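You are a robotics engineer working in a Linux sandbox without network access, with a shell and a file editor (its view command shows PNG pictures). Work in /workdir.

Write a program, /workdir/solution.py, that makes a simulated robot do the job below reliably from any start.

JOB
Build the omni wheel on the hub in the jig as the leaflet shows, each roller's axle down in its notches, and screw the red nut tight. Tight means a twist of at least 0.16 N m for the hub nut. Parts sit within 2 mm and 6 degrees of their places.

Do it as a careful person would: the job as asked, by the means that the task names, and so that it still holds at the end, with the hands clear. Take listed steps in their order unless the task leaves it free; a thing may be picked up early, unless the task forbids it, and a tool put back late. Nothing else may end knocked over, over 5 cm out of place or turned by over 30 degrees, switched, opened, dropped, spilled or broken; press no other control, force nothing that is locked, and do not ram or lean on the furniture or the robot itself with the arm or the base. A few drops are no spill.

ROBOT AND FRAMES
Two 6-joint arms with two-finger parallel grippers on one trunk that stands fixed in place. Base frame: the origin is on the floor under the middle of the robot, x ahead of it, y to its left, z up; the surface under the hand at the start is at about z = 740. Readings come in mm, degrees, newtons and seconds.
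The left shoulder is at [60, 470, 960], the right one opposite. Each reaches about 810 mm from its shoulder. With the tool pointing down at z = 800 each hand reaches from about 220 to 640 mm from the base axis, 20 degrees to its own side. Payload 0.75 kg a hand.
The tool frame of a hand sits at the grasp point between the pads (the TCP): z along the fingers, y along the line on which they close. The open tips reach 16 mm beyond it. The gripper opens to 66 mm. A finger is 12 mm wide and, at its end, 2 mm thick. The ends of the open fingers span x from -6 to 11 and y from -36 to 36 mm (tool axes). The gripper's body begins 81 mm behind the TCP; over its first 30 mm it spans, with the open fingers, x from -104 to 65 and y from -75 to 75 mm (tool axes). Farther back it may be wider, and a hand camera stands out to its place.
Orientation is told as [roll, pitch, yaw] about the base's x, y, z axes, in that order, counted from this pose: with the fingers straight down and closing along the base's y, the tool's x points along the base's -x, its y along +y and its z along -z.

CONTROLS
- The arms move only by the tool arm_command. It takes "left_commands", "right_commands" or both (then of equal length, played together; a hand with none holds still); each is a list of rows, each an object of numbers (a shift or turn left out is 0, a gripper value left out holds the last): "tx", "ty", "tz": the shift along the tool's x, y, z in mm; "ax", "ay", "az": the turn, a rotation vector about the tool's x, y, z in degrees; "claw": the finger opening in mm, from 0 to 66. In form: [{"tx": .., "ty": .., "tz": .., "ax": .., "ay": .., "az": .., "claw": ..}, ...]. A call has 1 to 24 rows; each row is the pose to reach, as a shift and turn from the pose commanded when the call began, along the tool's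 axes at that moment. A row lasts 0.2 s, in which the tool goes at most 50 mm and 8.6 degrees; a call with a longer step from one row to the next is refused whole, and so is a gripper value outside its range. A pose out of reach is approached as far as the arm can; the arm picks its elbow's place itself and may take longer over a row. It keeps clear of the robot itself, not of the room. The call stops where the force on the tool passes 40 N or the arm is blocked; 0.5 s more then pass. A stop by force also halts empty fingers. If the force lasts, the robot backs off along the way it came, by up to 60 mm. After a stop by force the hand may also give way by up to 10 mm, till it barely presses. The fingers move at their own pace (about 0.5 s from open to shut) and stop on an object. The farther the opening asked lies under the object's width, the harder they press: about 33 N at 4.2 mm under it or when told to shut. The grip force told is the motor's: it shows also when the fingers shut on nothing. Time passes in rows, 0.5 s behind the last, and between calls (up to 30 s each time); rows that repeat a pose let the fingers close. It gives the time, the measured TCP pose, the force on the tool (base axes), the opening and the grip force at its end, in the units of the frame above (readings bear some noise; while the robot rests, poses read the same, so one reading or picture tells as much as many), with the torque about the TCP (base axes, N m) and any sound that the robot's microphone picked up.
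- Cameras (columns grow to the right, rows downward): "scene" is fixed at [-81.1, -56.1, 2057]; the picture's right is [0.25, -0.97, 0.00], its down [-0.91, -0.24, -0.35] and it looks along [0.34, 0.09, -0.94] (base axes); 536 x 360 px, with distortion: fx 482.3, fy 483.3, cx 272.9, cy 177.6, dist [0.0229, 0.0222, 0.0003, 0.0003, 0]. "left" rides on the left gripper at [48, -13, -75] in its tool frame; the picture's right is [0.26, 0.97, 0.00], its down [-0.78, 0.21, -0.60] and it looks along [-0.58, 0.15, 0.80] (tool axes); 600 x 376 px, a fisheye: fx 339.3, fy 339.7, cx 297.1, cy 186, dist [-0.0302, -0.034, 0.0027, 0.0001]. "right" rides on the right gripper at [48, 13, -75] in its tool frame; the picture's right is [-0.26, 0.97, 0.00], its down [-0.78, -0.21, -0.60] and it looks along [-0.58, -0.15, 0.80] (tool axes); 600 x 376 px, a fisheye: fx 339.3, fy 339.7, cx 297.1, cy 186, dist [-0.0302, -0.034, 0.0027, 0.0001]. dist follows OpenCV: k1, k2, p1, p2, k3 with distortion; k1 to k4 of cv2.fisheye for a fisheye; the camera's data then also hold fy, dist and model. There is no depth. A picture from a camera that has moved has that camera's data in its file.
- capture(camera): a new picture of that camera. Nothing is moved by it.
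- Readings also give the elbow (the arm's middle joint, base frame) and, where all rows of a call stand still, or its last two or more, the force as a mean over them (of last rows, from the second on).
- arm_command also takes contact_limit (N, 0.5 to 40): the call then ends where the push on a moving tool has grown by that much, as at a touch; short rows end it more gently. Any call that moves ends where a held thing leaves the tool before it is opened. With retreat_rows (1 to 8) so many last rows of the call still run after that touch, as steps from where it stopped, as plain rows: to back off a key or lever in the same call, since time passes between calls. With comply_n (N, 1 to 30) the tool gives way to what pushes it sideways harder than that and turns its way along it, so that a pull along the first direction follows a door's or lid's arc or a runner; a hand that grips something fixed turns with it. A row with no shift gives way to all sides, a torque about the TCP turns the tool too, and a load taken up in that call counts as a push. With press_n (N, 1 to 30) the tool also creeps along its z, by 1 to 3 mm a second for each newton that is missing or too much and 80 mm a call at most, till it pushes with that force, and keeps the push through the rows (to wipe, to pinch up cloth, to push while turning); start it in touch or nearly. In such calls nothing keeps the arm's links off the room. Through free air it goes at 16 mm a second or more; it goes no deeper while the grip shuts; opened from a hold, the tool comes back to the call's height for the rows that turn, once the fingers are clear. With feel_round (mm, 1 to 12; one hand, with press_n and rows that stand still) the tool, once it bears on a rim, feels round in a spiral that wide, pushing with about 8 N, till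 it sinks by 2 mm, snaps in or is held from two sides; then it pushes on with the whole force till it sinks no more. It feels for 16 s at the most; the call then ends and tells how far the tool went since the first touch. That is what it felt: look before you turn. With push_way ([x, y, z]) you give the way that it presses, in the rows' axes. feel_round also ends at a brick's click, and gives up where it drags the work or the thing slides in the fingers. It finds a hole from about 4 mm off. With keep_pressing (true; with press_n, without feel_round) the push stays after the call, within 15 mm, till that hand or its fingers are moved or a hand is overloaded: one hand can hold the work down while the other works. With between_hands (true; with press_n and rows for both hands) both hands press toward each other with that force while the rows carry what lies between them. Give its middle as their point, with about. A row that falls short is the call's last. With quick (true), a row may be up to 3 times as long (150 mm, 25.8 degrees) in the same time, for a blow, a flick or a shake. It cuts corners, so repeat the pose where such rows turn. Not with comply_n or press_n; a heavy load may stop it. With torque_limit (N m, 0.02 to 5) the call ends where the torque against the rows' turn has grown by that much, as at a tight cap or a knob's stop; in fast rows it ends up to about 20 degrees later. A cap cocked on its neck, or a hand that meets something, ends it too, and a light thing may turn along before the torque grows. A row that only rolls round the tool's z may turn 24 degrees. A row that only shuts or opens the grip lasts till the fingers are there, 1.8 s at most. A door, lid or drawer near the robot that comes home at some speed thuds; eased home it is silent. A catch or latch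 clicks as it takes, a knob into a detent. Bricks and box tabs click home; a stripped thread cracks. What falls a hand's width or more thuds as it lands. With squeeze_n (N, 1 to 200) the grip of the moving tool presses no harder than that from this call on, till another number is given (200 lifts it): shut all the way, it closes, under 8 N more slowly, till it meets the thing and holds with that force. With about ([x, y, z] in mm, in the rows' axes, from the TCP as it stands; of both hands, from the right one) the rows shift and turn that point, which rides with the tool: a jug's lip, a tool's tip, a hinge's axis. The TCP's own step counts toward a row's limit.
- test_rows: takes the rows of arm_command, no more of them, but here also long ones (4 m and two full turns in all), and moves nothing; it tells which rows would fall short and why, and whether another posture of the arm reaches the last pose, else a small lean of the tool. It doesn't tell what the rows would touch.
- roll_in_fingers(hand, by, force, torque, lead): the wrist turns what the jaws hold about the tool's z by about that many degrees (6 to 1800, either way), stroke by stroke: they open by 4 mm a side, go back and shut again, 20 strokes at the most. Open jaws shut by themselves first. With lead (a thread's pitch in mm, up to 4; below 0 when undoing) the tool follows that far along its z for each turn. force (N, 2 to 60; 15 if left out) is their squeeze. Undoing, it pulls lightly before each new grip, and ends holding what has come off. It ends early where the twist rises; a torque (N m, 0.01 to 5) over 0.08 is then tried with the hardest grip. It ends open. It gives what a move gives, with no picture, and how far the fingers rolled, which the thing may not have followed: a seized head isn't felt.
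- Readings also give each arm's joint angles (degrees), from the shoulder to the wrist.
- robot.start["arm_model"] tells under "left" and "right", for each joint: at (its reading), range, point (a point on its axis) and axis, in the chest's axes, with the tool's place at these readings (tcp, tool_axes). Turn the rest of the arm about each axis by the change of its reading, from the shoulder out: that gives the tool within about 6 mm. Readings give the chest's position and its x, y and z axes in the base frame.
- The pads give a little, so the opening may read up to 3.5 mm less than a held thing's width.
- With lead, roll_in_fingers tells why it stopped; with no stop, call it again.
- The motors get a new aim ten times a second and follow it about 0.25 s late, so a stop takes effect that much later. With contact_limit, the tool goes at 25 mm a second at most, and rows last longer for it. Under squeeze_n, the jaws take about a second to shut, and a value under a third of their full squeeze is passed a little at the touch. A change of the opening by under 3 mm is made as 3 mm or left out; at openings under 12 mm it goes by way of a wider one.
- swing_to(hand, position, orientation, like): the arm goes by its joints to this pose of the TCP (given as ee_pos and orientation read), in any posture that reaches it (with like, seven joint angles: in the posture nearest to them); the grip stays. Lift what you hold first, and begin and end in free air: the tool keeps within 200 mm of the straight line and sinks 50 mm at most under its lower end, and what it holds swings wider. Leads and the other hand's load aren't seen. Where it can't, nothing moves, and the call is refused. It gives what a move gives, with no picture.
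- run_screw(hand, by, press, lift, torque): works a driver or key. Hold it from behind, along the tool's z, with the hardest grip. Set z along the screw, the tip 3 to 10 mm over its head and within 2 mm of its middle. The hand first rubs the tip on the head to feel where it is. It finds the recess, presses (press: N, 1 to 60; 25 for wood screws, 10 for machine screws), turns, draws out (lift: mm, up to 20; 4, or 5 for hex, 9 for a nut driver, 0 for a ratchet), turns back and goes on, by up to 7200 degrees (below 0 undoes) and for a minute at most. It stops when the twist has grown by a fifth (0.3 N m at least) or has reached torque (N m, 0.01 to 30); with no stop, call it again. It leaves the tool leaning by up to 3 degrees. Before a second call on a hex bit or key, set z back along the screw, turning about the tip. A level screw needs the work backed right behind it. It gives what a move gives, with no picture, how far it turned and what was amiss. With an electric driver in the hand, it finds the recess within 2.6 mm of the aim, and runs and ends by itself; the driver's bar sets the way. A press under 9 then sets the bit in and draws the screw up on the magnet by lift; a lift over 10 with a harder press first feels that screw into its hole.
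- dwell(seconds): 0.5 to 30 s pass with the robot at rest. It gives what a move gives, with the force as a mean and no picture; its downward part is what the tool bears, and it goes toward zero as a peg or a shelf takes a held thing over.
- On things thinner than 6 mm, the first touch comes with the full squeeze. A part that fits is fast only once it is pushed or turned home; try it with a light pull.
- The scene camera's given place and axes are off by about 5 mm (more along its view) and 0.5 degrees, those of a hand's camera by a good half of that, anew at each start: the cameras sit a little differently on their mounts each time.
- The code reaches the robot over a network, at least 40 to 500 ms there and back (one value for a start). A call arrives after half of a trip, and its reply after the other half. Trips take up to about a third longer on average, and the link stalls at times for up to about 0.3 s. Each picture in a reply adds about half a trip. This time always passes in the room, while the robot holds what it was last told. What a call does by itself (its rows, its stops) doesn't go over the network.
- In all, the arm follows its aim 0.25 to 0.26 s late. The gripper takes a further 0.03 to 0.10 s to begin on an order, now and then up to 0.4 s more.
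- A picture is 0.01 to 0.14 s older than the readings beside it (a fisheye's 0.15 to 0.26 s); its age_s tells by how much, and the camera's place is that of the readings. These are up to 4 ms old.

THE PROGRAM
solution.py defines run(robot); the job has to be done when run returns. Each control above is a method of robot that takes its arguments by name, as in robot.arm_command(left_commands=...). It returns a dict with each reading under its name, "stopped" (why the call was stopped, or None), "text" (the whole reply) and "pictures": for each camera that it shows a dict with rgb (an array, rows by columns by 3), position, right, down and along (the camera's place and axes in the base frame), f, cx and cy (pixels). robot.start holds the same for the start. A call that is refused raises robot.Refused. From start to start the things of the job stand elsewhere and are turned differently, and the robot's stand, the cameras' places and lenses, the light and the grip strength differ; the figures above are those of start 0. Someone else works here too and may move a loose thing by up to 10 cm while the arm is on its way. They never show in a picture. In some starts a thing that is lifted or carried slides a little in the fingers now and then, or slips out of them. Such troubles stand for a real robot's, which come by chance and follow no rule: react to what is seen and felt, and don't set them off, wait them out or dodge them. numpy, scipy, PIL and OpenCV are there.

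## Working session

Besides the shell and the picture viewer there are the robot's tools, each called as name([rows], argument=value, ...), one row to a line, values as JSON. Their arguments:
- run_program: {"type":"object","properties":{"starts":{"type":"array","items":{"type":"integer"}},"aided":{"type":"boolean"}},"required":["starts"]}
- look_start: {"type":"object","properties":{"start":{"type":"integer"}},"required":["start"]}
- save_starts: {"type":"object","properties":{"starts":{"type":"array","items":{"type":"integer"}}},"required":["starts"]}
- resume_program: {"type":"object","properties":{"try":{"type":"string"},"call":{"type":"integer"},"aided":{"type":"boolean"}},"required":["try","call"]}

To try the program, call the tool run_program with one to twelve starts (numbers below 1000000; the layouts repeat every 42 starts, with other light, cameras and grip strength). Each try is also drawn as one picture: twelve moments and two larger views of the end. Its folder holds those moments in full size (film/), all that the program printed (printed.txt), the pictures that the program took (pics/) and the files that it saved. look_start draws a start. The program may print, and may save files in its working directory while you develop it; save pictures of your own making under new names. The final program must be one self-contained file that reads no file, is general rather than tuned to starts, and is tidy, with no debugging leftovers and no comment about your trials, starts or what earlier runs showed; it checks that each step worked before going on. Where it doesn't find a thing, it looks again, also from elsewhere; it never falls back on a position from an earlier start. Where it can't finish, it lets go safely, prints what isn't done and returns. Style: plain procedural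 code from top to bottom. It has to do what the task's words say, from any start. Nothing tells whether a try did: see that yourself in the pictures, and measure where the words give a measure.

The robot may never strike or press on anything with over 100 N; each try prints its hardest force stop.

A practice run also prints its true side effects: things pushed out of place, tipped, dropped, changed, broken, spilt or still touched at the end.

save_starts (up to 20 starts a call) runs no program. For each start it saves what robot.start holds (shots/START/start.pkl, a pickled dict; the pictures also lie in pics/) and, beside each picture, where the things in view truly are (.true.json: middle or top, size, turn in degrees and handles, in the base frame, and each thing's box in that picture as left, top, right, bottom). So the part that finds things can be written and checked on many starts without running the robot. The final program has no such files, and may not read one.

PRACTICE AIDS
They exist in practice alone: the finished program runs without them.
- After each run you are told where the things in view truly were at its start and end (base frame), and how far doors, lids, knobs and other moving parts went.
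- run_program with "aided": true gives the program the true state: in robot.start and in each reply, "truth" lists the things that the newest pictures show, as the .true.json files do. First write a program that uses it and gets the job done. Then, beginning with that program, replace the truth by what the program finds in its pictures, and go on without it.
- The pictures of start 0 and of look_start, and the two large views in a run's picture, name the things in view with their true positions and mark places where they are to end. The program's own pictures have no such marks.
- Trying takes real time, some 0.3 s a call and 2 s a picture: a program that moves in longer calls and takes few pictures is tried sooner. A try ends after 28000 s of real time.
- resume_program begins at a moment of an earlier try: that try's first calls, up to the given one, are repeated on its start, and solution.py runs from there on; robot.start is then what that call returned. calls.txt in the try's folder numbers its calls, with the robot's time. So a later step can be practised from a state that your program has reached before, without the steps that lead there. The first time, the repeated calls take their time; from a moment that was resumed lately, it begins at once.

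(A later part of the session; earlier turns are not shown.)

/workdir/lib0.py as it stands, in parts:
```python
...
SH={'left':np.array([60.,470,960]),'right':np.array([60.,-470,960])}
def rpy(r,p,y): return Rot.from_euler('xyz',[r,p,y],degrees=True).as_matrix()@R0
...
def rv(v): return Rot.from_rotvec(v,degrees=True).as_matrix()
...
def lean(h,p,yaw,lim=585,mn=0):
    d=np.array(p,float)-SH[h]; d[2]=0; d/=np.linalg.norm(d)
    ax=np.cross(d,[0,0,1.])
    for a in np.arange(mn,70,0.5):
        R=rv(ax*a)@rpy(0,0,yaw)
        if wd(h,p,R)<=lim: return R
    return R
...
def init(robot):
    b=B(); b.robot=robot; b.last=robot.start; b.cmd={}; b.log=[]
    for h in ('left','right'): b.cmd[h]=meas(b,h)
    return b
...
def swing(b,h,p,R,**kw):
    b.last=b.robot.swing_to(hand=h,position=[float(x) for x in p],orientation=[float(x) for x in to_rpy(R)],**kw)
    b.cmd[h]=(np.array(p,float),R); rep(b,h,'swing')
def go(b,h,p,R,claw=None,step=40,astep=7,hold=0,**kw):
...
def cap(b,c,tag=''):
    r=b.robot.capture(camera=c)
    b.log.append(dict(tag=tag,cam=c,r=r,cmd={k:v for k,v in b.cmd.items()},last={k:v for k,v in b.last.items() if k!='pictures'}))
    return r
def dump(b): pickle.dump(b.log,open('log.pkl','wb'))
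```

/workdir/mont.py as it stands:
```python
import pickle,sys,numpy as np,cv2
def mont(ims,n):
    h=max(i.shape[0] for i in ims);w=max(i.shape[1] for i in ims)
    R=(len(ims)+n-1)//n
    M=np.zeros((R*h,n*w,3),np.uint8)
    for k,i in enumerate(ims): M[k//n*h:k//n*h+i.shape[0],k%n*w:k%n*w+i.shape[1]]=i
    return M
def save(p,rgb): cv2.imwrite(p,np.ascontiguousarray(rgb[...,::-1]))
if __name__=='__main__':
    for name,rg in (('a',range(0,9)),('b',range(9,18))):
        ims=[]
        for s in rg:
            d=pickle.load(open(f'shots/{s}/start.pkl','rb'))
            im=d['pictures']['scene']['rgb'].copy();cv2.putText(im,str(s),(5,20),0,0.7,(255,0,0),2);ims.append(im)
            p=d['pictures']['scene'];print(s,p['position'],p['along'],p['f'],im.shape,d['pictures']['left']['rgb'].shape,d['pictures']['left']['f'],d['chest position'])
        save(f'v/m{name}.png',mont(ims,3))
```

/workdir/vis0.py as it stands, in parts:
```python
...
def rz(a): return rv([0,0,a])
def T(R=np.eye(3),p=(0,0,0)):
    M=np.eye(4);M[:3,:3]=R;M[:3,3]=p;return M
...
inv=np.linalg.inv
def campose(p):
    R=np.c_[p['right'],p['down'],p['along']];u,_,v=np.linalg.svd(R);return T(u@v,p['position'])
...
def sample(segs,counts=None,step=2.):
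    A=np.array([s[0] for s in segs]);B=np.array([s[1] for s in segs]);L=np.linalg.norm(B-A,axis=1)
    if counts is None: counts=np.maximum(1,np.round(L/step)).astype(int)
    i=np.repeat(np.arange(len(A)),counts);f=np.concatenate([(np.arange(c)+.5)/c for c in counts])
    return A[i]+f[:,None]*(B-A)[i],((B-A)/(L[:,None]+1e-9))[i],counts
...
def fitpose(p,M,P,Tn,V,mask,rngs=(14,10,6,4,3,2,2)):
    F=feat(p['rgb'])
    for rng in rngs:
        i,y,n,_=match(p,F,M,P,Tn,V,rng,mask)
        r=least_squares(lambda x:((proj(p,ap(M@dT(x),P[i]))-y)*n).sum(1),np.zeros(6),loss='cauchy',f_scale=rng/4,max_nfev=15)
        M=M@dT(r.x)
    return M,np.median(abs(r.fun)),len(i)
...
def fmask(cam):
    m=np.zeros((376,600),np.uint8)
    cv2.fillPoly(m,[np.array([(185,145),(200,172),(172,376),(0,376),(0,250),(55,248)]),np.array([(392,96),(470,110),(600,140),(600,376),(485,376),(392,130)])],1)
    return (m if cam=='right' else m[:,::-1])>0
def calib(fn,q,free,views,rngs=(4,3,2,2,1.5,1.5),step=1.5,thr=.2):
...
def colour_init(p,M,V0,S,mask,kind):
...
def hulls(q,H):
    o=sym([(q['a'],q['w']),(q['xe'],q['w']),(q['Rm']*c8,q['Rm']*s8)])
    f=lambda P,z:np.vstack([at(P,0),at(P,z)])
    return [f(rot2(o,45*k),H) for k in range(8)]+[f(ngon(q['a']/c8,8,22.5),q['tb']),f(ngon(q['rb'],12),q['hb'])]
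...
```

View /workdir/v/a.png

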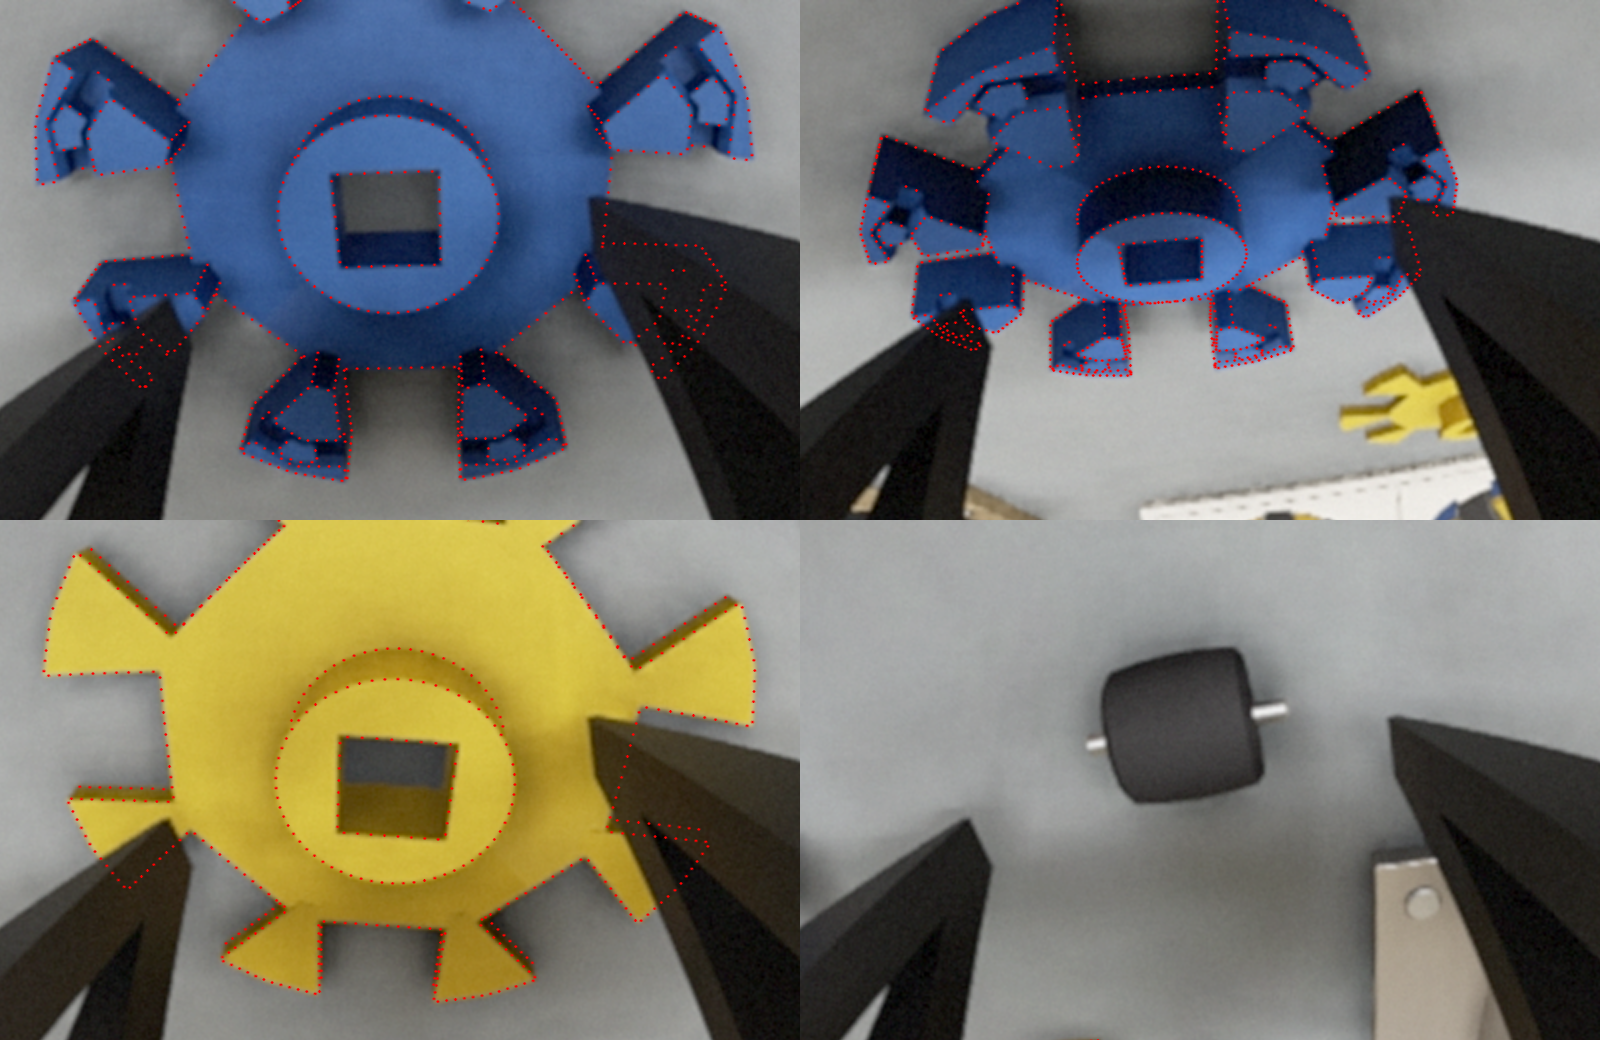

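```bash
cd /workdir; cat > body.py <<'E'
def run(robot):
    b=init(robot); b.quiet=1
    TR={t['name']:t for t in robot.start['truth']}
    hub=np.array([440,30,0.]); bl=np.array([354,-203,0.]); ye=np.array([511,-94,0.])
    if robot.start['left_ee_pos'][0]!=324.8: hub,bl,ye=np.array([440,30,0.]),np.array([341,-190,0.]),np.array([515,-181,0.])
    Z=lambda z:np.array([0,0,z])
    swing(b,'left',[300,350,1000],rpy(0,0,0)); swing(b,'right',[300,-350,1000],rpy(0,0,0))
    for h in ('left','right'):
        sg=1 if h=='left' else -1
        go(b,h,hub+[-20,-sg*10,880],lean(h,hub+[-20,-sg*10,880],0))
        for yaw in (0,-sg*45,-sg*100,-sg*160,-sg*45,sg*30,sg*80):
            R=lean(h,hub+Z(850),yaw,mn=8,lim=575); p=hub+Z(850)-R[:,0]*10
            go(b,h,p,lean(h,p,yaw,mn=8),hold=1); cap(b,h,'hub')
        go(b,h,[400,sg*60,900],rpy(0,0,0))
        go(b,h,[330,sg*50,830],rpy(0,0,0))
        for w in (66,50,36,24,10,0):
            go(b,h,[330,sg*50,830],rpy(0,0,0),claw=w,hold=3); cap(b,h,'finger')
        go(b,h,[300,sg*350,950],rpy(0,0,0),claw=66)
    h='right'
    for c in (bl,ye):
        go(b,h,c+Z(850),lean(h,c+Z(850),0))
        for yaw,mn in ((0,0),(45,0),(100,0),(160,0),(100,20),(45,25),(-20,20),(-75,0)):
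            R=lean(h,c+Z(810),yaw,mn=mn); p=c+Z(810)-R[:,0]*15
            go(b,h,p,lean(h,p,yaw,mn=mn),hold=1); cap(b,h,'blue' if c is bl else 'yellow')
    # friction steps
    p=ye+[-10,-10,800]; R=lean(h,p,30,mn=10)
    go(b,h,p,R,hold=1)
    b.steps=[]
    for ax in range(3):
        for s in (1,1,1,1,1,1,1,1,-1,-1,-1,-1,-1,-1,-1,-1,-1,-1,-1,-1,1,1,1,1):
            p=p+np.eye(3)[ax]*s*1.0
            r=go(b,h,p,R)
            b.steps.append((p,R,{k:v for k,v in r.items() if k.startswith('right')}))
            if len(b.steps)%4==0: cap(b,h,'step')
    pickle.dump(b.steps,open('steps.pkl','wb'))
    # other hand's view of the fingers
    go(b,h,[380,-150,950],rpy(0,0,0))
    go(b,'left',[380,110,900],rpy(-35,0,0)@rv([0,0,90]))
    for yaw in (0,90):
        go(b,h,[380,-70,860],rpy(0,0,yaw),claw=30,hold=2); cap(b,'left','other'); cap(b,'scene','other')
    dump(b)
E
cat lib0.py body.py > solution.py
```

```text
(no output)
```

run_program(starts=[0,24], aided=true)

```text
start 0: the program ran to its end; ended at 252 s after 195 calls; force stops 0; side effects: none; picture: runs/007_start0/film.png
truly, at the start (base frame, mm): notched plate middle [354.0, -203.0, 747.0], turned -7.0 degrees; star plate middle [511.0, -94.0, 748.0], turned 75.0 degrees; rubber roller middle [399.0, 320.0, 752.0], turned -122.0 degrees; rubber roller middle [576.0, 162.0, 752.0], turned 13.0 degrees; rubber roller middle [362.0, -50.0, 752.0], turned 2.0 degrees; rubber roller middle [278.0, 309.0, 752.0], turned -11.0 degrees; rubber roller middle [307.0, -5.0, 752.0], turned 162.0 degrees; rubber roller middle [418.0, 219.0, 761.0], turned 142.0 degrees; rubber roller middle [527.0, 77.0, 752.0], turned 63.0 degrees; rubber roller middle [647.0, 276.0, 752.0],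 turned -48.0 degrees; hub nut middle [287.0, -59.0, 747.0], turned -79.0 degrees; wheel hub middle [440.0, 30.0, 782.0], turned -90.0 degrees; parts board middle [430.0, 205.0, 746.0], turned -90.0 degrees; red lead middle [393.0, -415.0, 743.0]; red plug middle [486.0, -391.0, 746.0], turned -90.0 degrees; red plug middle [486.0, -439.0, 746.0], turned -90.0 degrees
truly, at the end (base frame, mm): notched plate middle [354.0, -203.0, 747.0], turned -7.0 degrees; star plate middle [511.0, -94.0, 748.0], turned 75.0 degrees; rubber roller middle [399.0, 320.0, 752.0], turned -122.0 degrees; rubber roller middle [576.0, 162.0, 752.0], turned 13.0 degrees; rubber roller middle [362.0, -50.0, 752.0], turned 2.0 degrees; rubber roller middle [278.0, 309.0, 752.0], turned -11.0 degrees; rubber roller middle [307.0, -5.0, 752.0], turned 162.0 degrees; rubber roller middle [418.0, 219.0, 761.0], turned 142.0 degrees; rubber roller middle [527.0, 77.0, 752.0], turned 63.0 degrees; rubber roller middle [647.0, 276.0, 752.0], turned -48.0 degrees; hub nut middle [287.0, -59.0, 747.0], turned -79.0 degrees; wheel hub middle [440.0, 30.0, 782.0], turned -90.0 degrees; parts board middle [430.0, 205.0, 746.0], turned -90.0 degrees; leaflet middle [732.0, -52.0, 873.0], turned -86.0 degrees; red plug middle [486.0, -391.0, 746.0], turned -90.0 degrees; red lead middle [393.0, -415.0, 743.0]

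start 24: the program ran to its end; ended at 204 s after 195 calls; force stops 0; side effects: none; picture: runs/007_start24/film.png
truly, at the start (base frame, mm): notched plate middle [341.0, -190.0, 747.0], turned -112.0 degrees; star plate middle [515.0, -181.0, 748.0], turned 136.0 degrees; rubber roller middle [560.0, 73.0, 752.0], turned -27.0 degrees; rubber roller middle [263.0, -63.0, 752.0], turned 168.0 degrees; rubber roller middle [528.0, 302.0, 752.0], turned 90.0 degrees; rubber roller middle [549.0, -60.0, 752.0], turned -64.0 degrees; rubber roller middle [324.0, 64.0, 752.0], turned 88.0 degrees; rubber roller middle [274.0, 84.0, 752.0], turned -173.0 degrees; rubber roller middle [548.0, 16.0, 752.0], turned -5.0 degrees; rubber roller middle [457.0, 102.0, 752.0], turned 27.0 degrees; hub nut middle [363.0, -47.0, 747.0], turned 88.0 degrees; wheel hub middle [440.0, 30.0, 782.0], turned -90.0 degrees; parts board middle [430.0, 205.0, 746.0], turned -90.0 degrees; leaflet middle [720.0, -42.0, 873.0], turned -93.0 degrees; red lead middle [393.0, -415.0, 743.0]; red plug middle [486.0, -391.0, 746.0], turned -90.0 degrees
truly, at the end (base frame, mm): notched plate middle [341.0, -190.0, 747.0], turned -112.0 degrees; star plate middle [510.0, -266.0, 748.0], turned 136.0 degrees; rubber roller middle [560.0, 73.0, 752.0], turned -27.0 degrees; rubber roller middle [263.0, -63.0, 752.0], turned 168.0 degrees; rubber roller middle [528.0, 302.0, 752.0], turned 90.0 degrees; rubber roller middle [549.0, -60.0, 752.0], turned -64.0 degrees; rubber roller middle [324.0, 64.0, 752.0], turned 88.0 degrees; rubber roller middle [274.0, 84.0, 752.0], turned -173.0 degrees; rubber roller middle [548.0, 16.0, 752.0], turned -5.0 degrees; rubber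 roller middle [457.0, 102.0, 752.0], turned 27.0 degrees; hub nut middle [363.0, -47.0, 747.0], turned 88.0 degrees; wheel hub middle [440.0, 30.0, 782.0], turned -90.0 degrees; parts board middle [430.0, 205.0, 746.0], turned -90.0 degrees; leaflet middle [720.0, -42.0, 873.0], turned -93.0 degrees; red plug middle [486.0, -391.0, 746.0], turned -90.0 degrees; red lead middle [393.0, -415.0, 743.0]
```

```bash
cd /workdir; cat runs/007_start0/printed.txt | head; cat > e2.py <<'E'
from vis0 import *
L=pickle.load(open('runs/007_start0/log.pkl','rb'))
g=lambda i,gm=.6:((i/255.)**gm*255).astype(np.uint8)
ims=[g(l['r']['pictures'][l['cam']]['rgb']) for l in L if l['tag']=='hub']
save('v/a.png',mont([i[:260,130:470] for i in ims[:12]],4))
ims=[g(l['r']['pictures'][l['cam']]['rgb'],.45) for l in L if l['tag']=='finger']
o=[g(l['r']['pictures'][l['cam']]['rgb'],.5) for l in L if l['tag']=='other']
save('v/b.png',mont([ims[0],ims[3],ims[9],ims[10],o[0],o[2]],3))
st=pickle.load(open('runs/007_start0/steps.pkl','rb'))
for p,R,r in st[:48:1]: print(np.round(p-st[0][0],0),np.round(r['right_ee_pos']-st[0][0],1),r['right_force'],r['right_orientation'])
E
python3 e2.py
```

```text
[0. 0. 0.] [ -7.7  -4.4 -22.5] [9.1, 9.0, -6.4] [1.3, -7.4, 29.8]
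[1. 0. 0.] [ -7.4  -4.3 -22.1] [-2.2, -0.6, -5.0] [1.3, -7.4, 29.8]
[2. 0. 0.] [ -5.5  -4.8 -20.5] [-2.6, -2.1, -4.5] [1.3, -7.5, 29.7]
[3. 0. 0.] [ -4.4  -3.8 -18. ] [-5.1, -4.4, -2.4] [1.4, -7.7, 29.8]
[4. 0. 0.] [ -2.3  -4.1 -16.7] [-5.2, -5.3, -2.9] [1.4, -7.9, 29.9]
[5. 0. 0.] [ -1.   -2.8 -14.1] [-8.3, -5.8, -0.9] [1.4, -8.1, 29.8]
[6. 0. 0.] [ -0.7  -2.7 -13.7] [-7.4, -5.6, 0.2] [1.4, -8.2, 29.8]
[7. 0. 0.] [  0.5  -3.3 -13. ] [-8.4, -6.2, -0.3] [1.4, -8.3, 29.8]
[6. 0. 0.] [  0.8  -3.2 -12.8] [-8.2, -5.7, -0.2] [1.4, -8.3, 29.8]
[5. 0. 0.] [  0.9  -3.2 -12.7] [-0.5, -0.7, 0.1] [1.4, -8.3, 29.8]
[4. 0. 0.] [  0.9  -3.2 -12.7] [5.9, 5.5, -0.1] [1.4, -8.3, 29.8]
[3. 0. 0.] [ -0.4  -4.1 -14.7] [9.2, 7.5, -1.5] [1.4, -8.2, 29.8]
[2. 0. 0.] [ -1.3  -4.4 -16.2] [10.4, 8.3, -2.2] [1.4, -8.1, 29.8]
[1. 0. 0.] [ -2.1  -5.6 -17.9] [11.5, 9.8, -4.0] [1.4, -7.9, 29.7]
[0. 0. 0.] [ -4.4  -6.  -20.4] [13.0, 10.7, -3.6] [1.4, -7.7, 29.7]
[-1.  0.  0.] [ -5.6  -6.5 -21.6] [14.2, 11.8, -4.1] [1.4, -7.6, 29.7]
[-2.  0.  0.] [ -6.1  -6.  -21.4] [12.6, 8.2, -3.9] [1.4, -7.6, 29.7]
[-3.  0.  0.] [ -7.7  -6.3 -23.3] [13.9, 11.3, -6.1] [1.4, -7.4, 29.7]
[-4.  0.  0.] [ -8.7  -5.7 -23.7] [14.9, 11.8, -5.9] [1.4, -7.4, 29.7]
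[-5.  0.  0.] [ -9.5  -6.2 -23.7] [14.8, 11.7, -6.0] [1.4, -7.3, 29.7]
[-4.  0.  0.] [ -9.7  -6.3 -23.8] [14.1, 11.1, -6.0] [1.4, -7.3, 29.7]
[-3.  0.  0.] [ -9.7  -6.2 -23.4] [0.9, -0.3, -4.3] [1.4, -7.3, 29.7]
[-2.  0.  0.] [ -9.7  -6.2 -23. ] [-1.6, -0.7, -5.1] [1.4, -7.3, 29.7]
[-1.  0.  0.] [ -8.5  -5.4 -21. ] [-3.6, -2.3, -4.4] [1.4, -7.5, 29.7]
[-1.  1.  0.] [ -7.7  -4.4 -19.1] [-3.0, -3.9, -3.6] [1.4, -7.7, 29.7]
[-1.  2.  0.] [ -7.1  -3.9 -18.3] [-4.5, -4.8, -3.2] [1.4, -7.8, 29.7]
[-1.  3.  0.] [ -6.2  -3.3 -17. ] [-4.6, -4.5, -2.5] [1.5, -8.0, 29.7]
[-1.  4.  0.] [ -5.3  -1.9 -15.2] [-8.0, -6.6, 0.0] [1.5, -8.1, 29.7]
[-1.  5.  0.] [ -4.1   0.  -12.5] [-7.5, -7.2, 0.5] [1.6, -8.4, 29.7]
[-1.  6.  0.] [ -3.5   1.  -10.9] [-10.3, -9.7, 1.3] [1.6, -8.6, 29.7]
[-1.  7.  0.] [-3.3  1.7 -9.7] [-11.2, -9.8, 1.5] [1.6, -8.6, 29.7]
[-1.  8.  0.] [-3.   2.8 -8.4] [-11.5, -11.5, 2.2] [1.6, -8.7, 29.7]
[-1.  7.  0.] [-3.   3.  -8.4] [-8.8, -7.3, 1.0] [1.6, -8.7, 29.7]
[-1.  6.  0.] [-3.1  3.  -9.3] [5.7, 3.5, 1.2] [1.6, -8.7, 29.7]
[-1.  5.  0.] [-3.2  2.9 -9.5] [5.2, 5.0, 1.8] [1.6, -8.6, 29.7]
[-1.  4.  0.] [-3.3  2.8 -9.7] [4.6, 4.8, 0.6] [1.6, -8.6, 29.7]
[-1.  3.  0.] [ -4.1   2.1 -11.2] [5.9, 5.6, 0.2] [1.6, -8.5, 29.8]
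[-1.  2.  0.] [ -5.7  -0.1 -13.9] [8.7, 7.5, -1.1] [1.5, -8.2, 29.8]
[-1.  1.  0.] [ -5.7  -0.3 -14. ] [8.8, 6.4, -2.2] [1.5, -8.2, 29.8]
[-1.  0.  0.] [ -6.9  -1.7 -16.6] [11.5, 8.7, -2.9] [1.4, -7.9, 29.8]
[-1. -1.  0.] [ -6.   -3.  -16.8] [10.2, 9.2, -2.8] [1.4, -8.0, 29.8]
[-1. -2.  0.] [ -7.5  -4.2 -18.8] [12.3, 9.5, -3.7] [1.4, -7.8, 29.8]
[-1. -3.  0.] [ -7.2  -5.  -19.5] [11.9, 9.7, -5.2] [1.4, -7.7, 29.9]
[-1. -4.  0.] [ -7.4  -7.2 -21.1] [14.0, 11.6, -4.8] [1.3, -7.6, 29.8]
[-1. -3.  0.] [ -7.8  -7.6 -21.4] [8.5, 7.0, -4.1] [1.3, -7.5, 29.8]
[-1. -2.  0.] [ -7.7  -7.6 -21.1] [3.8, 3.6, -4.2] [1.3, -7.6, 29.8]
[-1. -1.  0.] [ -7.6  -7.5 -20.8] [-0.4, 0.6, -4.2] [1.3, -7.6, 29.8]
[-1.  0.  0.] [ -7.4  -7.1 -20.1] [-3.4, -2.7, -4.2] [1.4, -7.6, 29.8]
```

View /workdir/v/a.png

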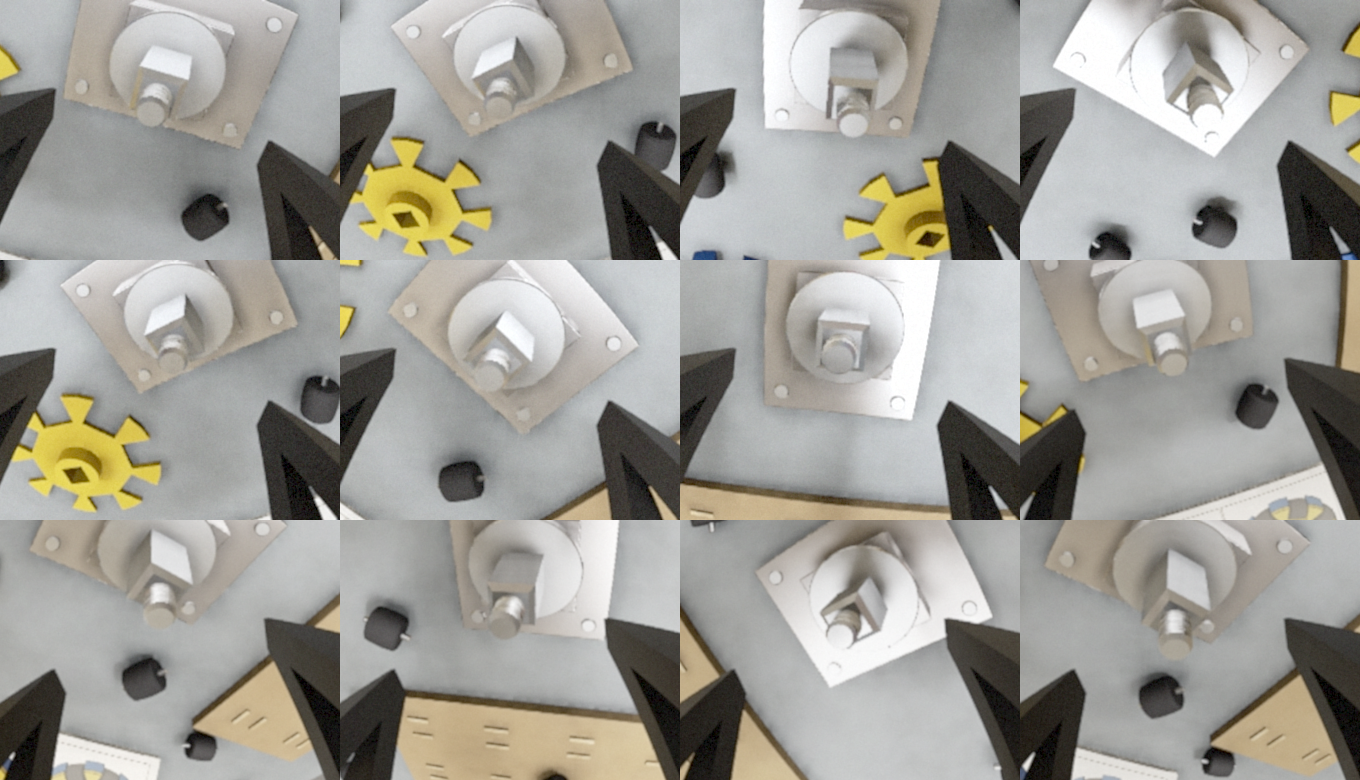

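View /workdir/v/b.png

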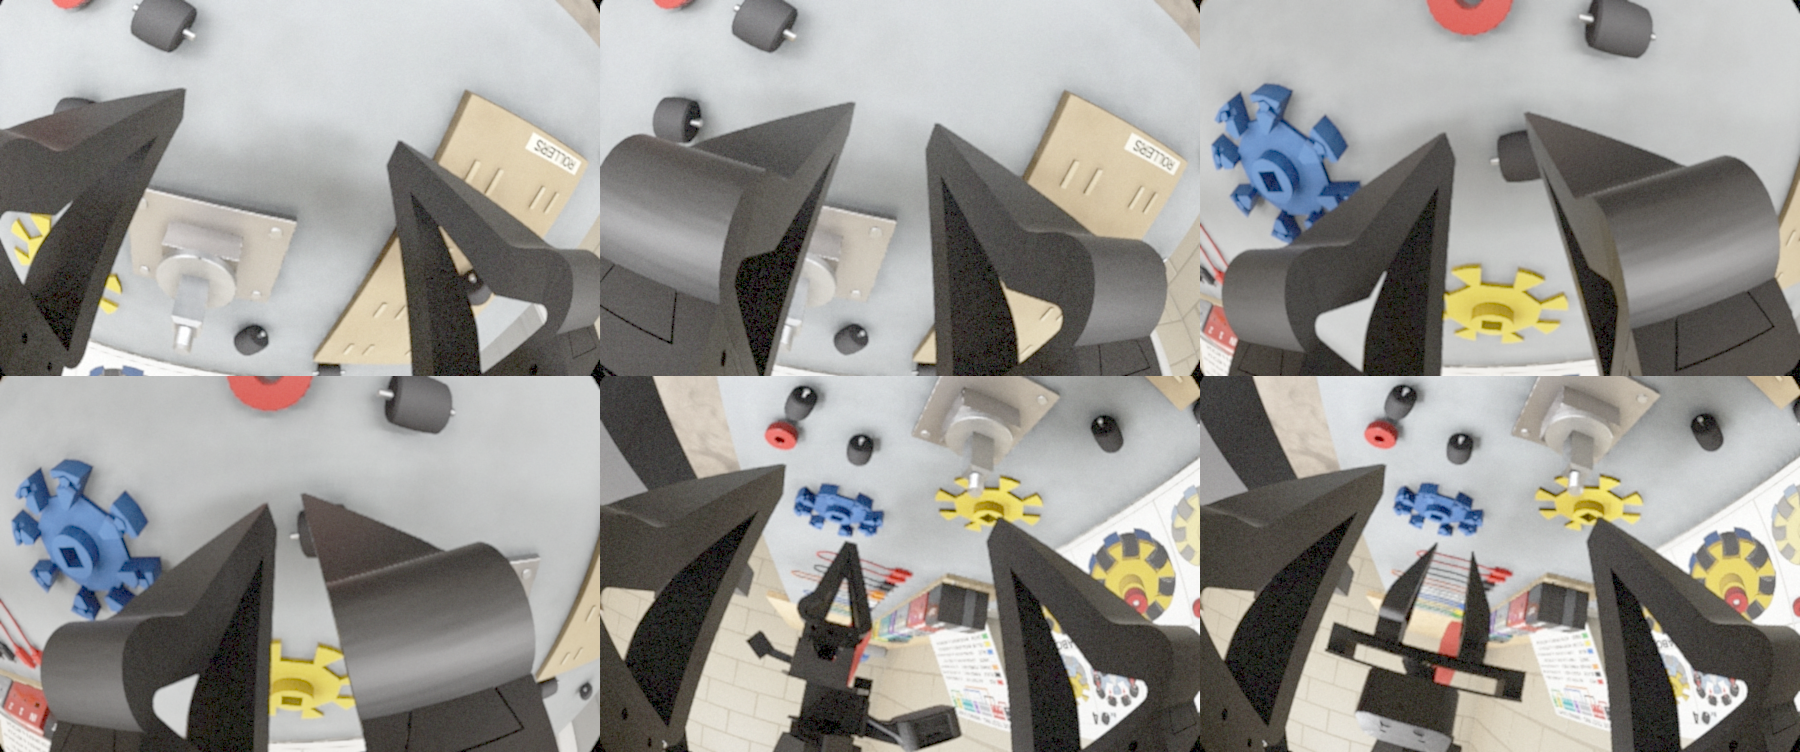

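```bash
cd /workdir; cat > kin.py <<'E'
import numpy as np
from scipy.spatial.transform import Rotation as Rot
from lib0 import rpy,rv,SH,to_rpy
class Arm:
    def __init__(s,m):
        k=[0,1,3,4,5,6];s.at=np.array(m['at'])[k];s.pt=np.array(m['point'])[k]+[0,0,960];s.ax=np.array(m['axis'])[k];s.ax/=np.linalg.norm(s.ax,axis=1)[:,None]
        s.tcp=np.array(m['tcp'])+[0,0,960];u,_,v=np.linalg.svd(np.array(m['tool_axes']).T);s.R=u@v
    def fk(s,q,jac=False):
        R=np.eye(3);t=np.zeros(3);A=[];P=[]
        for a,p,d in zip(s.ax,s.pt,q-s.at):
            A.append(R@a);P.append(R@p+t);Q=rv(a*d);t=R@(p-Q@p)+t;R=R@Q
        p=R@s.tcp+t
        if jac: return p,R@s.R,np.array([np.r_[np.radians(np.cross(a,p-o)),a] for a,o in zip(A,P)]).T
        return p,R@s.R
    def ik(s,p,R,q):
        q=np.array(q,float)
        for _ in range(30):
            a,B,J=s.fk(q,True);e=np.r_[p-a,Rot.from_matrix(R@B.T).as_rotvec(degrees=True)]
            q+=np.linalg.solve(J.T@J+1e-4*np.eye(6),J.T@e).clip(-10,10)
            if abs(e).max()<1e-3:break
        return q
K=[0,1,3,4,5,6]
E
cat > e3.py <<'E'
from kin import *
import pickle
np.set_printoptions(suppress=True,linewidth=200)
for s in (0,24):
  L=pickle.load(open(f'runs/007_start{s}/log.pkl','rb'));d=pickle.load(open(f'shots/{s}/start.pkl','rb'))
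  A={h:Arm(d['arm_model'][h]) for h in SH}
  for l in L:
    h=l['cam']
    if l['tag'] in('other',) or (l['tag']=='finger' and l['last'][h+'_gripper_width']<60) or (s==24 and l['tag'] not in ('step',)):continue
    p,R=l['cmd'][h];r=l['last'];q=np.array(r[h+'_joint angles'])[K];pm=np.array(r[h+'_ee_pos']);Rm=rpy(*r[h+'_orientation'])
    qm=A[h].ik(pm,Rm,q);qc=A[h].ik(p,R,q)
    print(l['tag'],h[0],np.round(pm-p,1),np.round(q).astype(int),np.round(qm-qc,2),abs(qm-q).max().round(2))
E
python3 e3.py
```

```text
hub l [ -3.1   4.9 -22. ] [48 52 52  0 71 48] [-0.1   2.34 -0.39  0.02  0.74  0.07] 0.16
hub l [ -1.6   5.3 -14.7] [49 52 51  0 72  4] [-0.24  1.24  0.32  0.05  0.32  0.13] 0.07
hub l [ -2.4   4.9 -22.3] [ 50  52  53   0  70 -50] [-0.13  2.18 -0.01  0.01  0.23  0.  ] 0.12
hub l [ -2.5   5.2 -23.8] [  50   49   58    0   68 -110] [-0.16  2.33  0.06  0.04  0.1   0.35] 0.06
hub l [-4.7  2.5 -9.7] [49 51 52  0 71  4] [ 0.23  0.39  1.02 -0.13 -0.12 -0.45] 0.08
hub l [ -5.4   3.  -23.6] [48 50 55  0 69 78] [ 0.22  2.21  0.21 -0.03  0.05 -0.43] 0.07
hub l [ -3.6   4.4 -23.1] [ 48  48  59   0  67 128] [ 0.01  2.07  0.48 -0.1  -0.32 -0.12] 0.06
finger l [ -3.    4.1 -17.1] [57 40 78  0 64 57] [ 0.04  2.09 -0.22 -0.02  0.38 -0.07] 0.04
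hub r [-2.6 -5.6 -9.1] [52 56 43  0 67 52] [-0.14  0.    1.49  0.05 -0.02  0.15] 0.06
hub r [  0.6  -4.8 -10.8] [52 56 43  0 65  8] [-0.32  0.73  0.42  0.04  0.09  0.15] 0.1
hub r [ -1.4  -4.4 -10.9] [ 53  56  43   0  66 -46] [-0.15  0.62  0.65  0.03  0.14  0.35] 0.08
hub r [ -1.2  -3.9 -10.3] [  54   56   42    0   70 -106] [-0.18  0.75  0.31  0.17  0.31  0.15] 0.04
hub r [ -3.2  -5.  -20.4] [53 57 43  0 65  8] [ 0.02  1.47  0.66 -0.22  0.06  0.13] 0.12
hub r [ -3.8  -2.9 -18.3] [52 57 43  0 67 82] [ 0.15  1.36  0.59 -0.11 -0.2  -0.15] 0.19
hub r [ -1.8  -4.2 -14.4] [ 52  56  42   0  70 132] [-0.11  1.14  0.31  0.02  0.22 -0.31] 0.05
finger r [ -2.5  -5.3 -18.7] [57 40 78  0 64 57] [-0.09  2.2  -0.08  0.    0.26 -0.21] 0.08
blue r [-6.3 -4.6 -3.7] [ 41  25 107   0  49  41] [ 0.13 -0.08  1.09 -0.1   0.11  0.29] 0.08
blue r [-3.2 -5.  -5.4] [ 42  26 105   0  50  -2] [-0.25  0.35  0.74  0.08 -0.08  0.2 ] 0.07
blue r [-1.8 -3.4 -8.9] [ 44  26 106   0  49 -56] [-0.15  1.28 -0.03 -0.05  0.11  0.3 ] 0.06
blue r [ -3.   -4.3 -12.5] [  44   24  110    0   47 -116] [-0.19  1.86 -0.03  0.1   0.09 -0.07] 0.11
blue r [ -1.8  -3.9 -11. ] [ 44  18 123   0  20 -56] [-0.3   1.61 -0.11  0.43  0.18 -0.6 ] 0.07
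blue r [ -4.   -2.8 -11.6] [ 42  18 126   0  14  -3] [-0.02  1.57  0.08  0.92  0.03 -1.06] 0.44
blue r [-5.8 -3.3 -7.6] [ 40  17 124   0  20  60] [ 0.16  0.68  0.63  0.1   0.04 -0.55] 0.07
blue r [-4.7 -2.6 -4.4] [ 40  23 111   0  47 115] [ 0.19  0.24  0.74 -0.09 -0.17 -0.15] 0.07
yellow r [-4.6 -1.5 -8.5] [39 59 43  0 75 39] [0.16 0.67 0.25 0.02 0.45 0.1 ] 0.08
yellow r [ -1.2  -4.5 -11.2] [40 59 43  0 73 -5] [-0.27  0.77  0.6   0.03 -0.28  0.04] 0.05
yellow r [-2.7 -3.7 -8.9] [ 41  60  42   0  76 -59] [-0.11  0.58  0.54  0.04  0.14  0.2 ] 0.05
yellow r [ -4.1  -4.3 -20. ] [  41   60   44    0   78 -119] [-0.14  1.69  0.59  0.24 -0.43 -0.11] 0.04
yellow r [ -4.9  -5.4 -25. ] [ 41  48  70   0  45 -59] [-0.17  2.37  0.08  0.36  0.06 -0.38] 0.1
yellow r [ -6.4  -4.  -24.8] [40 46 74  0 38 -5] [ 0.11  2.29  0.1  -0.05  0.21  0.06] 0.07
yellow r [ -6.   -3.3 -12. ] [39 46 71  0 45 58] [ 0.07  0.65  0.91  0.21 -0.01 -0.59] 0.1
yellow r [-3.6 -1.7 -8.5] [ 39  59  43   0  79 113] [ 0.19  0.6   0.48 -0.29  0.02  0.05] 0.1
step r [ -7.4  -3.8 -18. ] [40 50 65  0 57 10] [0.17 1.46 0.64 0.03 0.08 0.26] 0.1
step r [ -6.5  -3.3 -13. ] [39 50 64  0 58  9] [ 0.18  0.76  1.02 -0.1  -0.19  0.33] 0.08
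step r [ -3.4  -4.1 -14.7] [39 50 64  0 58  9] [-0.09  1.41  0.08 -0.02  0.18  0.01] 0.09
step r [ -4.6  -6.5 -21.6] [40 50 66  0 57 10] [-0.24  1.99  0.36  0.12 -0.07 -0.09] 0.12
step r [ -4.5  -6.2 -23.7] [40 50 66  0 56 10] [-0.25  2.46 -0.15  0.19  0.25 -0.13] 0.05
step r [ -7.5  -5.4 -21. ] [40 50 66  0 56 10] [ 0.04  1.68  0.84  0.09 -0.14  0.2 ] 0.04
step r [ -4.3  -5.9 -15.2] [40 50 65  0 57 10] [-0.22  1.13  0.75  0.14 -0.12 -0.09] 0.16
step r [-2.  -5.2 -8.4] [40 50 64  0 58 10] [-0.31  0.52  0.59  0.16  0.05 -0.21] 0.07
step r [-2.3 -1.2 -9.7] [40 50 64  0 58 10] [ 0.02  1.22 -0.53  0.11  0.56  0.15] 0.14
step r [ -5.9  -1.7 -16.6] [40 50 65  0 57 10] [ 0.25  1.72 -0.15 -0.01  0.4   0.36] 0.1
step r [ -6.4  -3.2 -21.1] [40 50 66  0 56 10] [ 0.18  2.11  0.03 -0.07  0.15  0.33] 0.1
step r [ -6.4  -7.1 -20.1] [40 50 66  0 56 10] [-0.18  1.47  1.06  0.12 -0.26 -0.13] 0.09
step r [ -5.   -5.9 -20.5] [40 50 66  0 57 10] [-0.16  1.73  0.65  0.08 -0.31 -0.09] 0.1
step r [ -5.5  -6.5 -22.7] [40 49 66  0 58 10] [-0.16  2.03  0.48  0.04 -0.02 -0.07] 0.05
step r [ -4.5  -5.5 -17.6] [40 49 65  0 57 10] [-0.16  1.58  0.34  0.08  0.16 -0.09] 0.1
step r [ -3.3  -4.2 -12.9] [40 49 66  0 57 10] [-0.14  1.17  0.21  0.09  0.18 -0.1 ] 0.06
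step r [-2.8 -3.4 -9.4] [40 49 66  0 56 10] [-0.12  0.76  0.34  0.13  0.06 -0.11] 0.1
step r [ -3.2  -3.6 -13.7] [40 49 66  0 56 10] [-0.09  1.21  0.32  0.04 -0.16 -0.02] 0.12
step r [ -8.2  -3.7 -17.6] [32 41 82  0 48  2] [ 0.26  1.42  0.97 -0.47 -0.38  0.65] 0.11
step r [ -7.   -2.5 -12.2] [32 41 81  0 49  2] [ 0.27  0.78  1.05 -0.35 -0.42  0.47] 0.14
step r [ -3.7  -3.6 -13. ] [32 41 82  0 49  2] [-0.04  1.36  0.09 -0.27  0.15  0.11] 0.12
step r [ -4.5  -6.1 -17.9] [32 41 83  0 48  2] [-0.24  1.88  0.14 -0.24  0.18  0.1 ] 0.13
step r [ -6.   -6.1 -19.7] [32 41 84  0 48  3] [-0.14  1.94  0.46 -0.26 -0.09  0.31] 0.04
step r [ -7.8  -4.7 -17. ] [32 40 84  0 48  3] [ 0.12  1.29  1.12 -0.34 -0.51  0.62] 0.07
step r [ -5.9  -5.2 -13.4] [32 40 83  0 48  3] [-0.08  0.9   1.1  -0.18 -0.5   0.31] 0.06
step r [-4.1 -5.  -9.6] [33 40 82  0 49  3] [-0.17  0.54  0.97 -0.17 -0.41  0.22] 0.09
step r [-4.1 -0.9 -9.6] [33 40 82  0 49  3] [ 0.23  0.92  0.24 -0.26 -0.06  0.68] 0.08
step r [ -5.   -0.6 -11.9] [32 40 83  0 48  3] [ 0.34  1.28  0.03 -0.37  0.2   0.66] 0.1
step r [ -5.4  -1.3 -14.4] [32 40 83  0 48  2] [ 0.29  1.59 -0.03 -0.36  0.25  0.61] 0.07
step r [ -5.4  -5.3 -14.2] [32 40 83  0 48  2] [-0.1   1.21  0.64 -0.26 -0.05  0.15] 0.09
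step r [ -5.1  -5.1 -16.9] [32 40 83  0 48  2] [-0.1   1.6   0.5  -0.26 -0.19  0.15] 0.11
step r [ -5.8  -5.3 -20.1] [32 40 83  0 49  2] [-0.08  1.9   0.6  -0.25 -0.4   0.16] 0.09
step r [ -5.7  -5.1 -15.4] [32 40 83  0 49  2] [-0.06  1.4   0.52 -0.28  0.08  0.3 ] 0.06
step r [ -4.3  -4.2 -10.8] [32 40 83  0 48  2] [-0.06  0.94  0.44 -0.29  0.13  0.21] 0.05
step r [-3.4 -3.6 -6.8] [32 40 83  0 48  2] [-0.04  0.55  0.33 -0.33  0.33  0.35] 0.09
step r [ -3.5  -3.5 -11.1] [32 40 83  0 48  2] [-0.03  0.99  0.44 -0.31 -0.23  0.25] 0.12
```

```bash
cd /workdir; cat > e4.py <<'E'
from vis0 import *
import lib0
np.set_printoptions(suppress=True,linewidth=200)
qb={k:v*1.024 for k,v in {'a': 36.44, 'tb': 3.42, 'w': 11.49, 'r0': 33.22, 'H': 14.1, 'xi': 45.31, 'xo': 52.51, 'xe': 57, 'Rm': 58.79, 'rb': 16.71, 'hb': 14.16, 'hw': 7.84, 'xs0': 46.95, 'xs1': 51.25, 'ys': 16.71, 'zn': 9.48}.items()}
qy={k:v*1.026 for k,v in {'a': 36.31, 'tb': 3.93, 'w': 11.75, 'xe': 57, 'Rm': 58.45, 'rb': 16.59, 'hb': 15.68, 'hw': 7.76}.items()}
out=[]
for s,Wb,Wy in ((0,T(rz(-7),(354,-203,740)),T(rz(75),(511,-94,740))),(24,T(rz(-112),(341,-190,740)),None)):
  L=pickle.load(open(f'runs/007_start{s}/log.pkl','rb'))
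  for fn,q,tags,W,kind,H in ((blue,qb,('blue',),Wb,'b',14),(yellow,qy,('yellow','step'),Wy,'y',4)):
    if W is None: continue
    S,V=fn(q);P,Tn,_=sample(S);views=[];Mp=None
    for l in L:
        if l['tag'] not in tags: continue
        p=l['r']['pictures']['right'];M=inv(campose(p))@W
        M=colour_init(p,M,hulls(q,H),S,fmask('right'),kind) if l['tag']!='step' or Mp is None else Mp
        M,e,n=fitpose(p,M,P,Tn,V,fmask('right'),(12,8,6,4,3));views.append(dict(p=p,M=M,mask=fmask('right'),l=l,e=e))
        if l['tag']=='step': Mp=M
    calib(fn,q,[k for k in q if k!='xe'],views[:8]);S,V=fn(q);P,Tn,_=sample(S)
    for v in views:
        v['M'],e,n=fitpose(v['p'],v['M'],P,Tn,V,fmask('right'),(3,2,2))
        r=v['l']['last'];Tr=T(lib0.rpy(*r['right_orientation']),r['right_ee_pos']);X=inv(Tr)@campose(v['p'])
        Tt=W@inv(v['M'])@inv(X);w=Rot.from_matrix(Tt[:3,:3]@Tr[:3,:3].T).as_rotvec(degrees=True)
        print(s,v['l']['tag'],np.round(r['right_joint angles']).astype(int)[[0,1,3,4,5,6]],np.round(Tt[:3,3]-Tr[:3,3],1),np.round(w,2),round(e,2),n)
        out.append((s,r,Tr,Tt))
pickle.dump(out,open('errs.pkl','wb'))
E
python3 e4.py
```

```text
{'a': 37.3, 'tb': 3.29, 'w': 11.76, 'r0': 33.96, 'H': 14.22, 'xi': 46.52, 'xo': 53.83, 'xe': 58.368, 'Rm': 60.23, 'rb': 17.1, 'hb': 14.35, 'hw': 8.05, 'xs0': 40.75, 'xs1': 52.56, 'ys': 17.07, 'zn': 9.36} 0.21098887537840336 6514
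0 blue [ 41  25 107   0  49  41] [ 0.2  3.4 -2.9] [-2.11 -1.64  4.92] 0.21 713
0 blue [ 42  26 105   0  50  -2] [-0.7  1.7 -3. ] [-2.1  -1.61  4.84] 0.2 709
0 blue [ 44  26 106   0  49 -56] [ 0.  -0.2 -3.1] [-2.13 -1.56  4.88] 0.24 734
0 blue [  44   24  110    0   47 -116] [ 2.4 -1.5 -2.7] [-2.24 -1.55  5.  ] 0.27 653
0 blue [ 44  18 123   0  20 -56] [-2.9  2.7 -4.1] [-2.26 -1.69  5.25] 0.23 581
0 blue [ 42  18 126   0  14  -3] [-4.7  6.  -3.7] [-2.23 -1.96  5.25] 0.22 622
0 blue [ 40  17 124   0  20  60] [-2.   7.4 -2.6] [-2.45 -1.98  5.15] 0.2 679
0 blue [ 40  23 111   0  47 115] [ 3.3  3.3 -2.8] [-2.35 -1.8   5.02] 0.19 647
{'a': 37.2, 'tb': 3.83, 'w': 12.07, 'xe': 58.482, 'Rm': 59.99, 'rb': 17.02, 'hb': 15.87, 'hw': 7.99} 0.13193280033766785 4194
0 yellow [39 59 43  0 75 39] [ 0.2  4.2 -4.5] [-2.8  -2.27  3.81] 0.13 450
0 yellow [40 59 43  0 73 -5] [-0.9  3.2 -4.6] [-2.64 -2.26  3.83] 0.14 430
0 yellow [ 41  60  42   0  76 -59] [-0.2  0.2 -4.6] [-2.77 -1.91  3.75] 0.12 434
0 yellow [  41   60   44    0   78 -119] [ 2.3 -1.1 -4.3] [-2.85 -1.72  3.93] 0.13 402
0 yellow [ 41  48  70   0  45 -59] [-2.1  2.3 -5.7] [-2.9  -2.09  4.58] 0.17 393
0 yellow [40 46 74  0 38 -5] [-3.2  5.6 -5.3] [-2.95 -2.36  4.63] 0.18 412
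0 yellow [39 46 71  0 45 58] [-0.7  6.7 -4.3] [-3.07 -2.39  4.47] 0.13 440
0 yellow [ 39  59  43   0  79 113] [ 3.5  3.2 -4.2] [-3.01 -2.09  3.84] 0.11 415
0 step [40 50 65  0 57 10] [-1.7  4.1 -4.6] [-2.72 -2.12  4.5 ] 0.15 519
0 step [39 50 64  0 58  9] [ -5.3   8.4 -12.8] [-10.19 -10.17   4.41] 0.74 241
0 step [39 50 64  0 58  9] [-1.2  3.9 -4.5] [-2.74 -2.13  4.47] 0.18 514
0 step [40 50 66  0 57 10] [0.9 3.9 1.8] [ 0.32 -4.1   5.32] 0.89 213
0 step [40 50 66  0 56 10] [-1.   3.1  2.3] [ 2.47 -7.81  5.38] 0.83 205
0 step [40 50 66  0 56 10] [-3.6  0.7 -2.5] [ 2.54 -6.91  4.44] 0.76 319
0 step [40 50 65  0 57 10] [-1.1  3.6 -4.5] [-2.67 -2.13  4.51] 0.16 529
0 step [40 50 64  0 58 10] [ -6.5   7.5 -16.1] [-10.09 -11.54   4.92] 0.81 246
0 step [40 50 64  0 58 10] [-1.3  3.9 -4.2] [-2.69 -2.19  4.44] 0.14 525
0 step [40 50 65  0 57 10] [1.3 2.4 4.5] [ 2.53 -0.21  4.35] 0.71 233
0 step [40 50 66  0 56 10] [-0.8  7.  17.2] [-0.66  1.86  9.34] 0.75 166
0 step [40 50 66  0 56 10] [-4.2  3.6  6.4] [ 1.13 -4.69  8.44] 0.89 228
0 step [40 50 66  0 57 10] [-1.1  3.7 -4.7] [-2.69 -2.12  4.54] 0.18 536
0 step [40 49 66  0 58 10] [-1.   3.9 -4.5] [-2.71 -2.1   4.52] 0.16 547
0 step [40 49 65  0 57 10] [-1.3  3.7 -4.4] [-2.71 -2.11  4.53] 0.16 533
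0 step [40 49 66  0 57 10] [-1.2  3.9 -4.7] [-2.69 -2.11  4.53] 0.15 526
0 step [40 49 66  0 56 10] [-1.2  3.8 -4.5] [-2.7  -2.14  4.5 ] 0.15 519
0 step [40 49 66  0 56 10] [-1.2  3.9 -4.5] [-2.7  -2.14  4.52] 0.17 517
{'a': 37.18, 'tb': 3.77, 'w': 11.73, 'r0': 33.9, 'H': 14.7, 'xi': 46.27, 'xo': 53.69, 'xe': 58.368, 'Rm': 60.03, 'rb': 17.02, 'hb': 14.75, 'hw': 8.15, 'xs0': 85.58, 'xs1': 52.4, 'ys': 16.5, 'zn': 12.06} 0.12120684991289582 6238
24 blue [ 44  26 106   0  49  44] [ 0.3  2.1 -0. ] [ 1.62  0.36 -2.67] 0.13 701
24 blue [ 45  26 106   0  49   0] [0.6 4.  0.1] [ 1.61  0.5  -2.67] 0.13 710
24 blue [ 46  26 106   0  49 -53] [-1.1  5.9 -0. ] [ 1.48  0.6  -2.68] 0.14 659
24 blue [  47   24  110    0   47 -113] [-3.7  5.6 -0.1] [ 1.29  0.5  -2.71] 0.13 641
24 blue [ 47  18 123   0  21 -53] [0.6 5.2 1.5] [ 1.66  0.87 -2.69] 0.14 566
24 blue [ 45  17 126   0  14  -1] [2.3 2.5 1.7] [ 1.89  0.88 -2.59] 0.14 571
24 blue [ 43  17 124   0  20  63] [1.3 0.4 0.3] [ 1.78  0.44 -2.47] 0.11 662
24 blue [ 43  23 111   0  46 118] [-2.4  1.1 -0.3] [ 1.45  0.13 -2.65] 0.13 679
```

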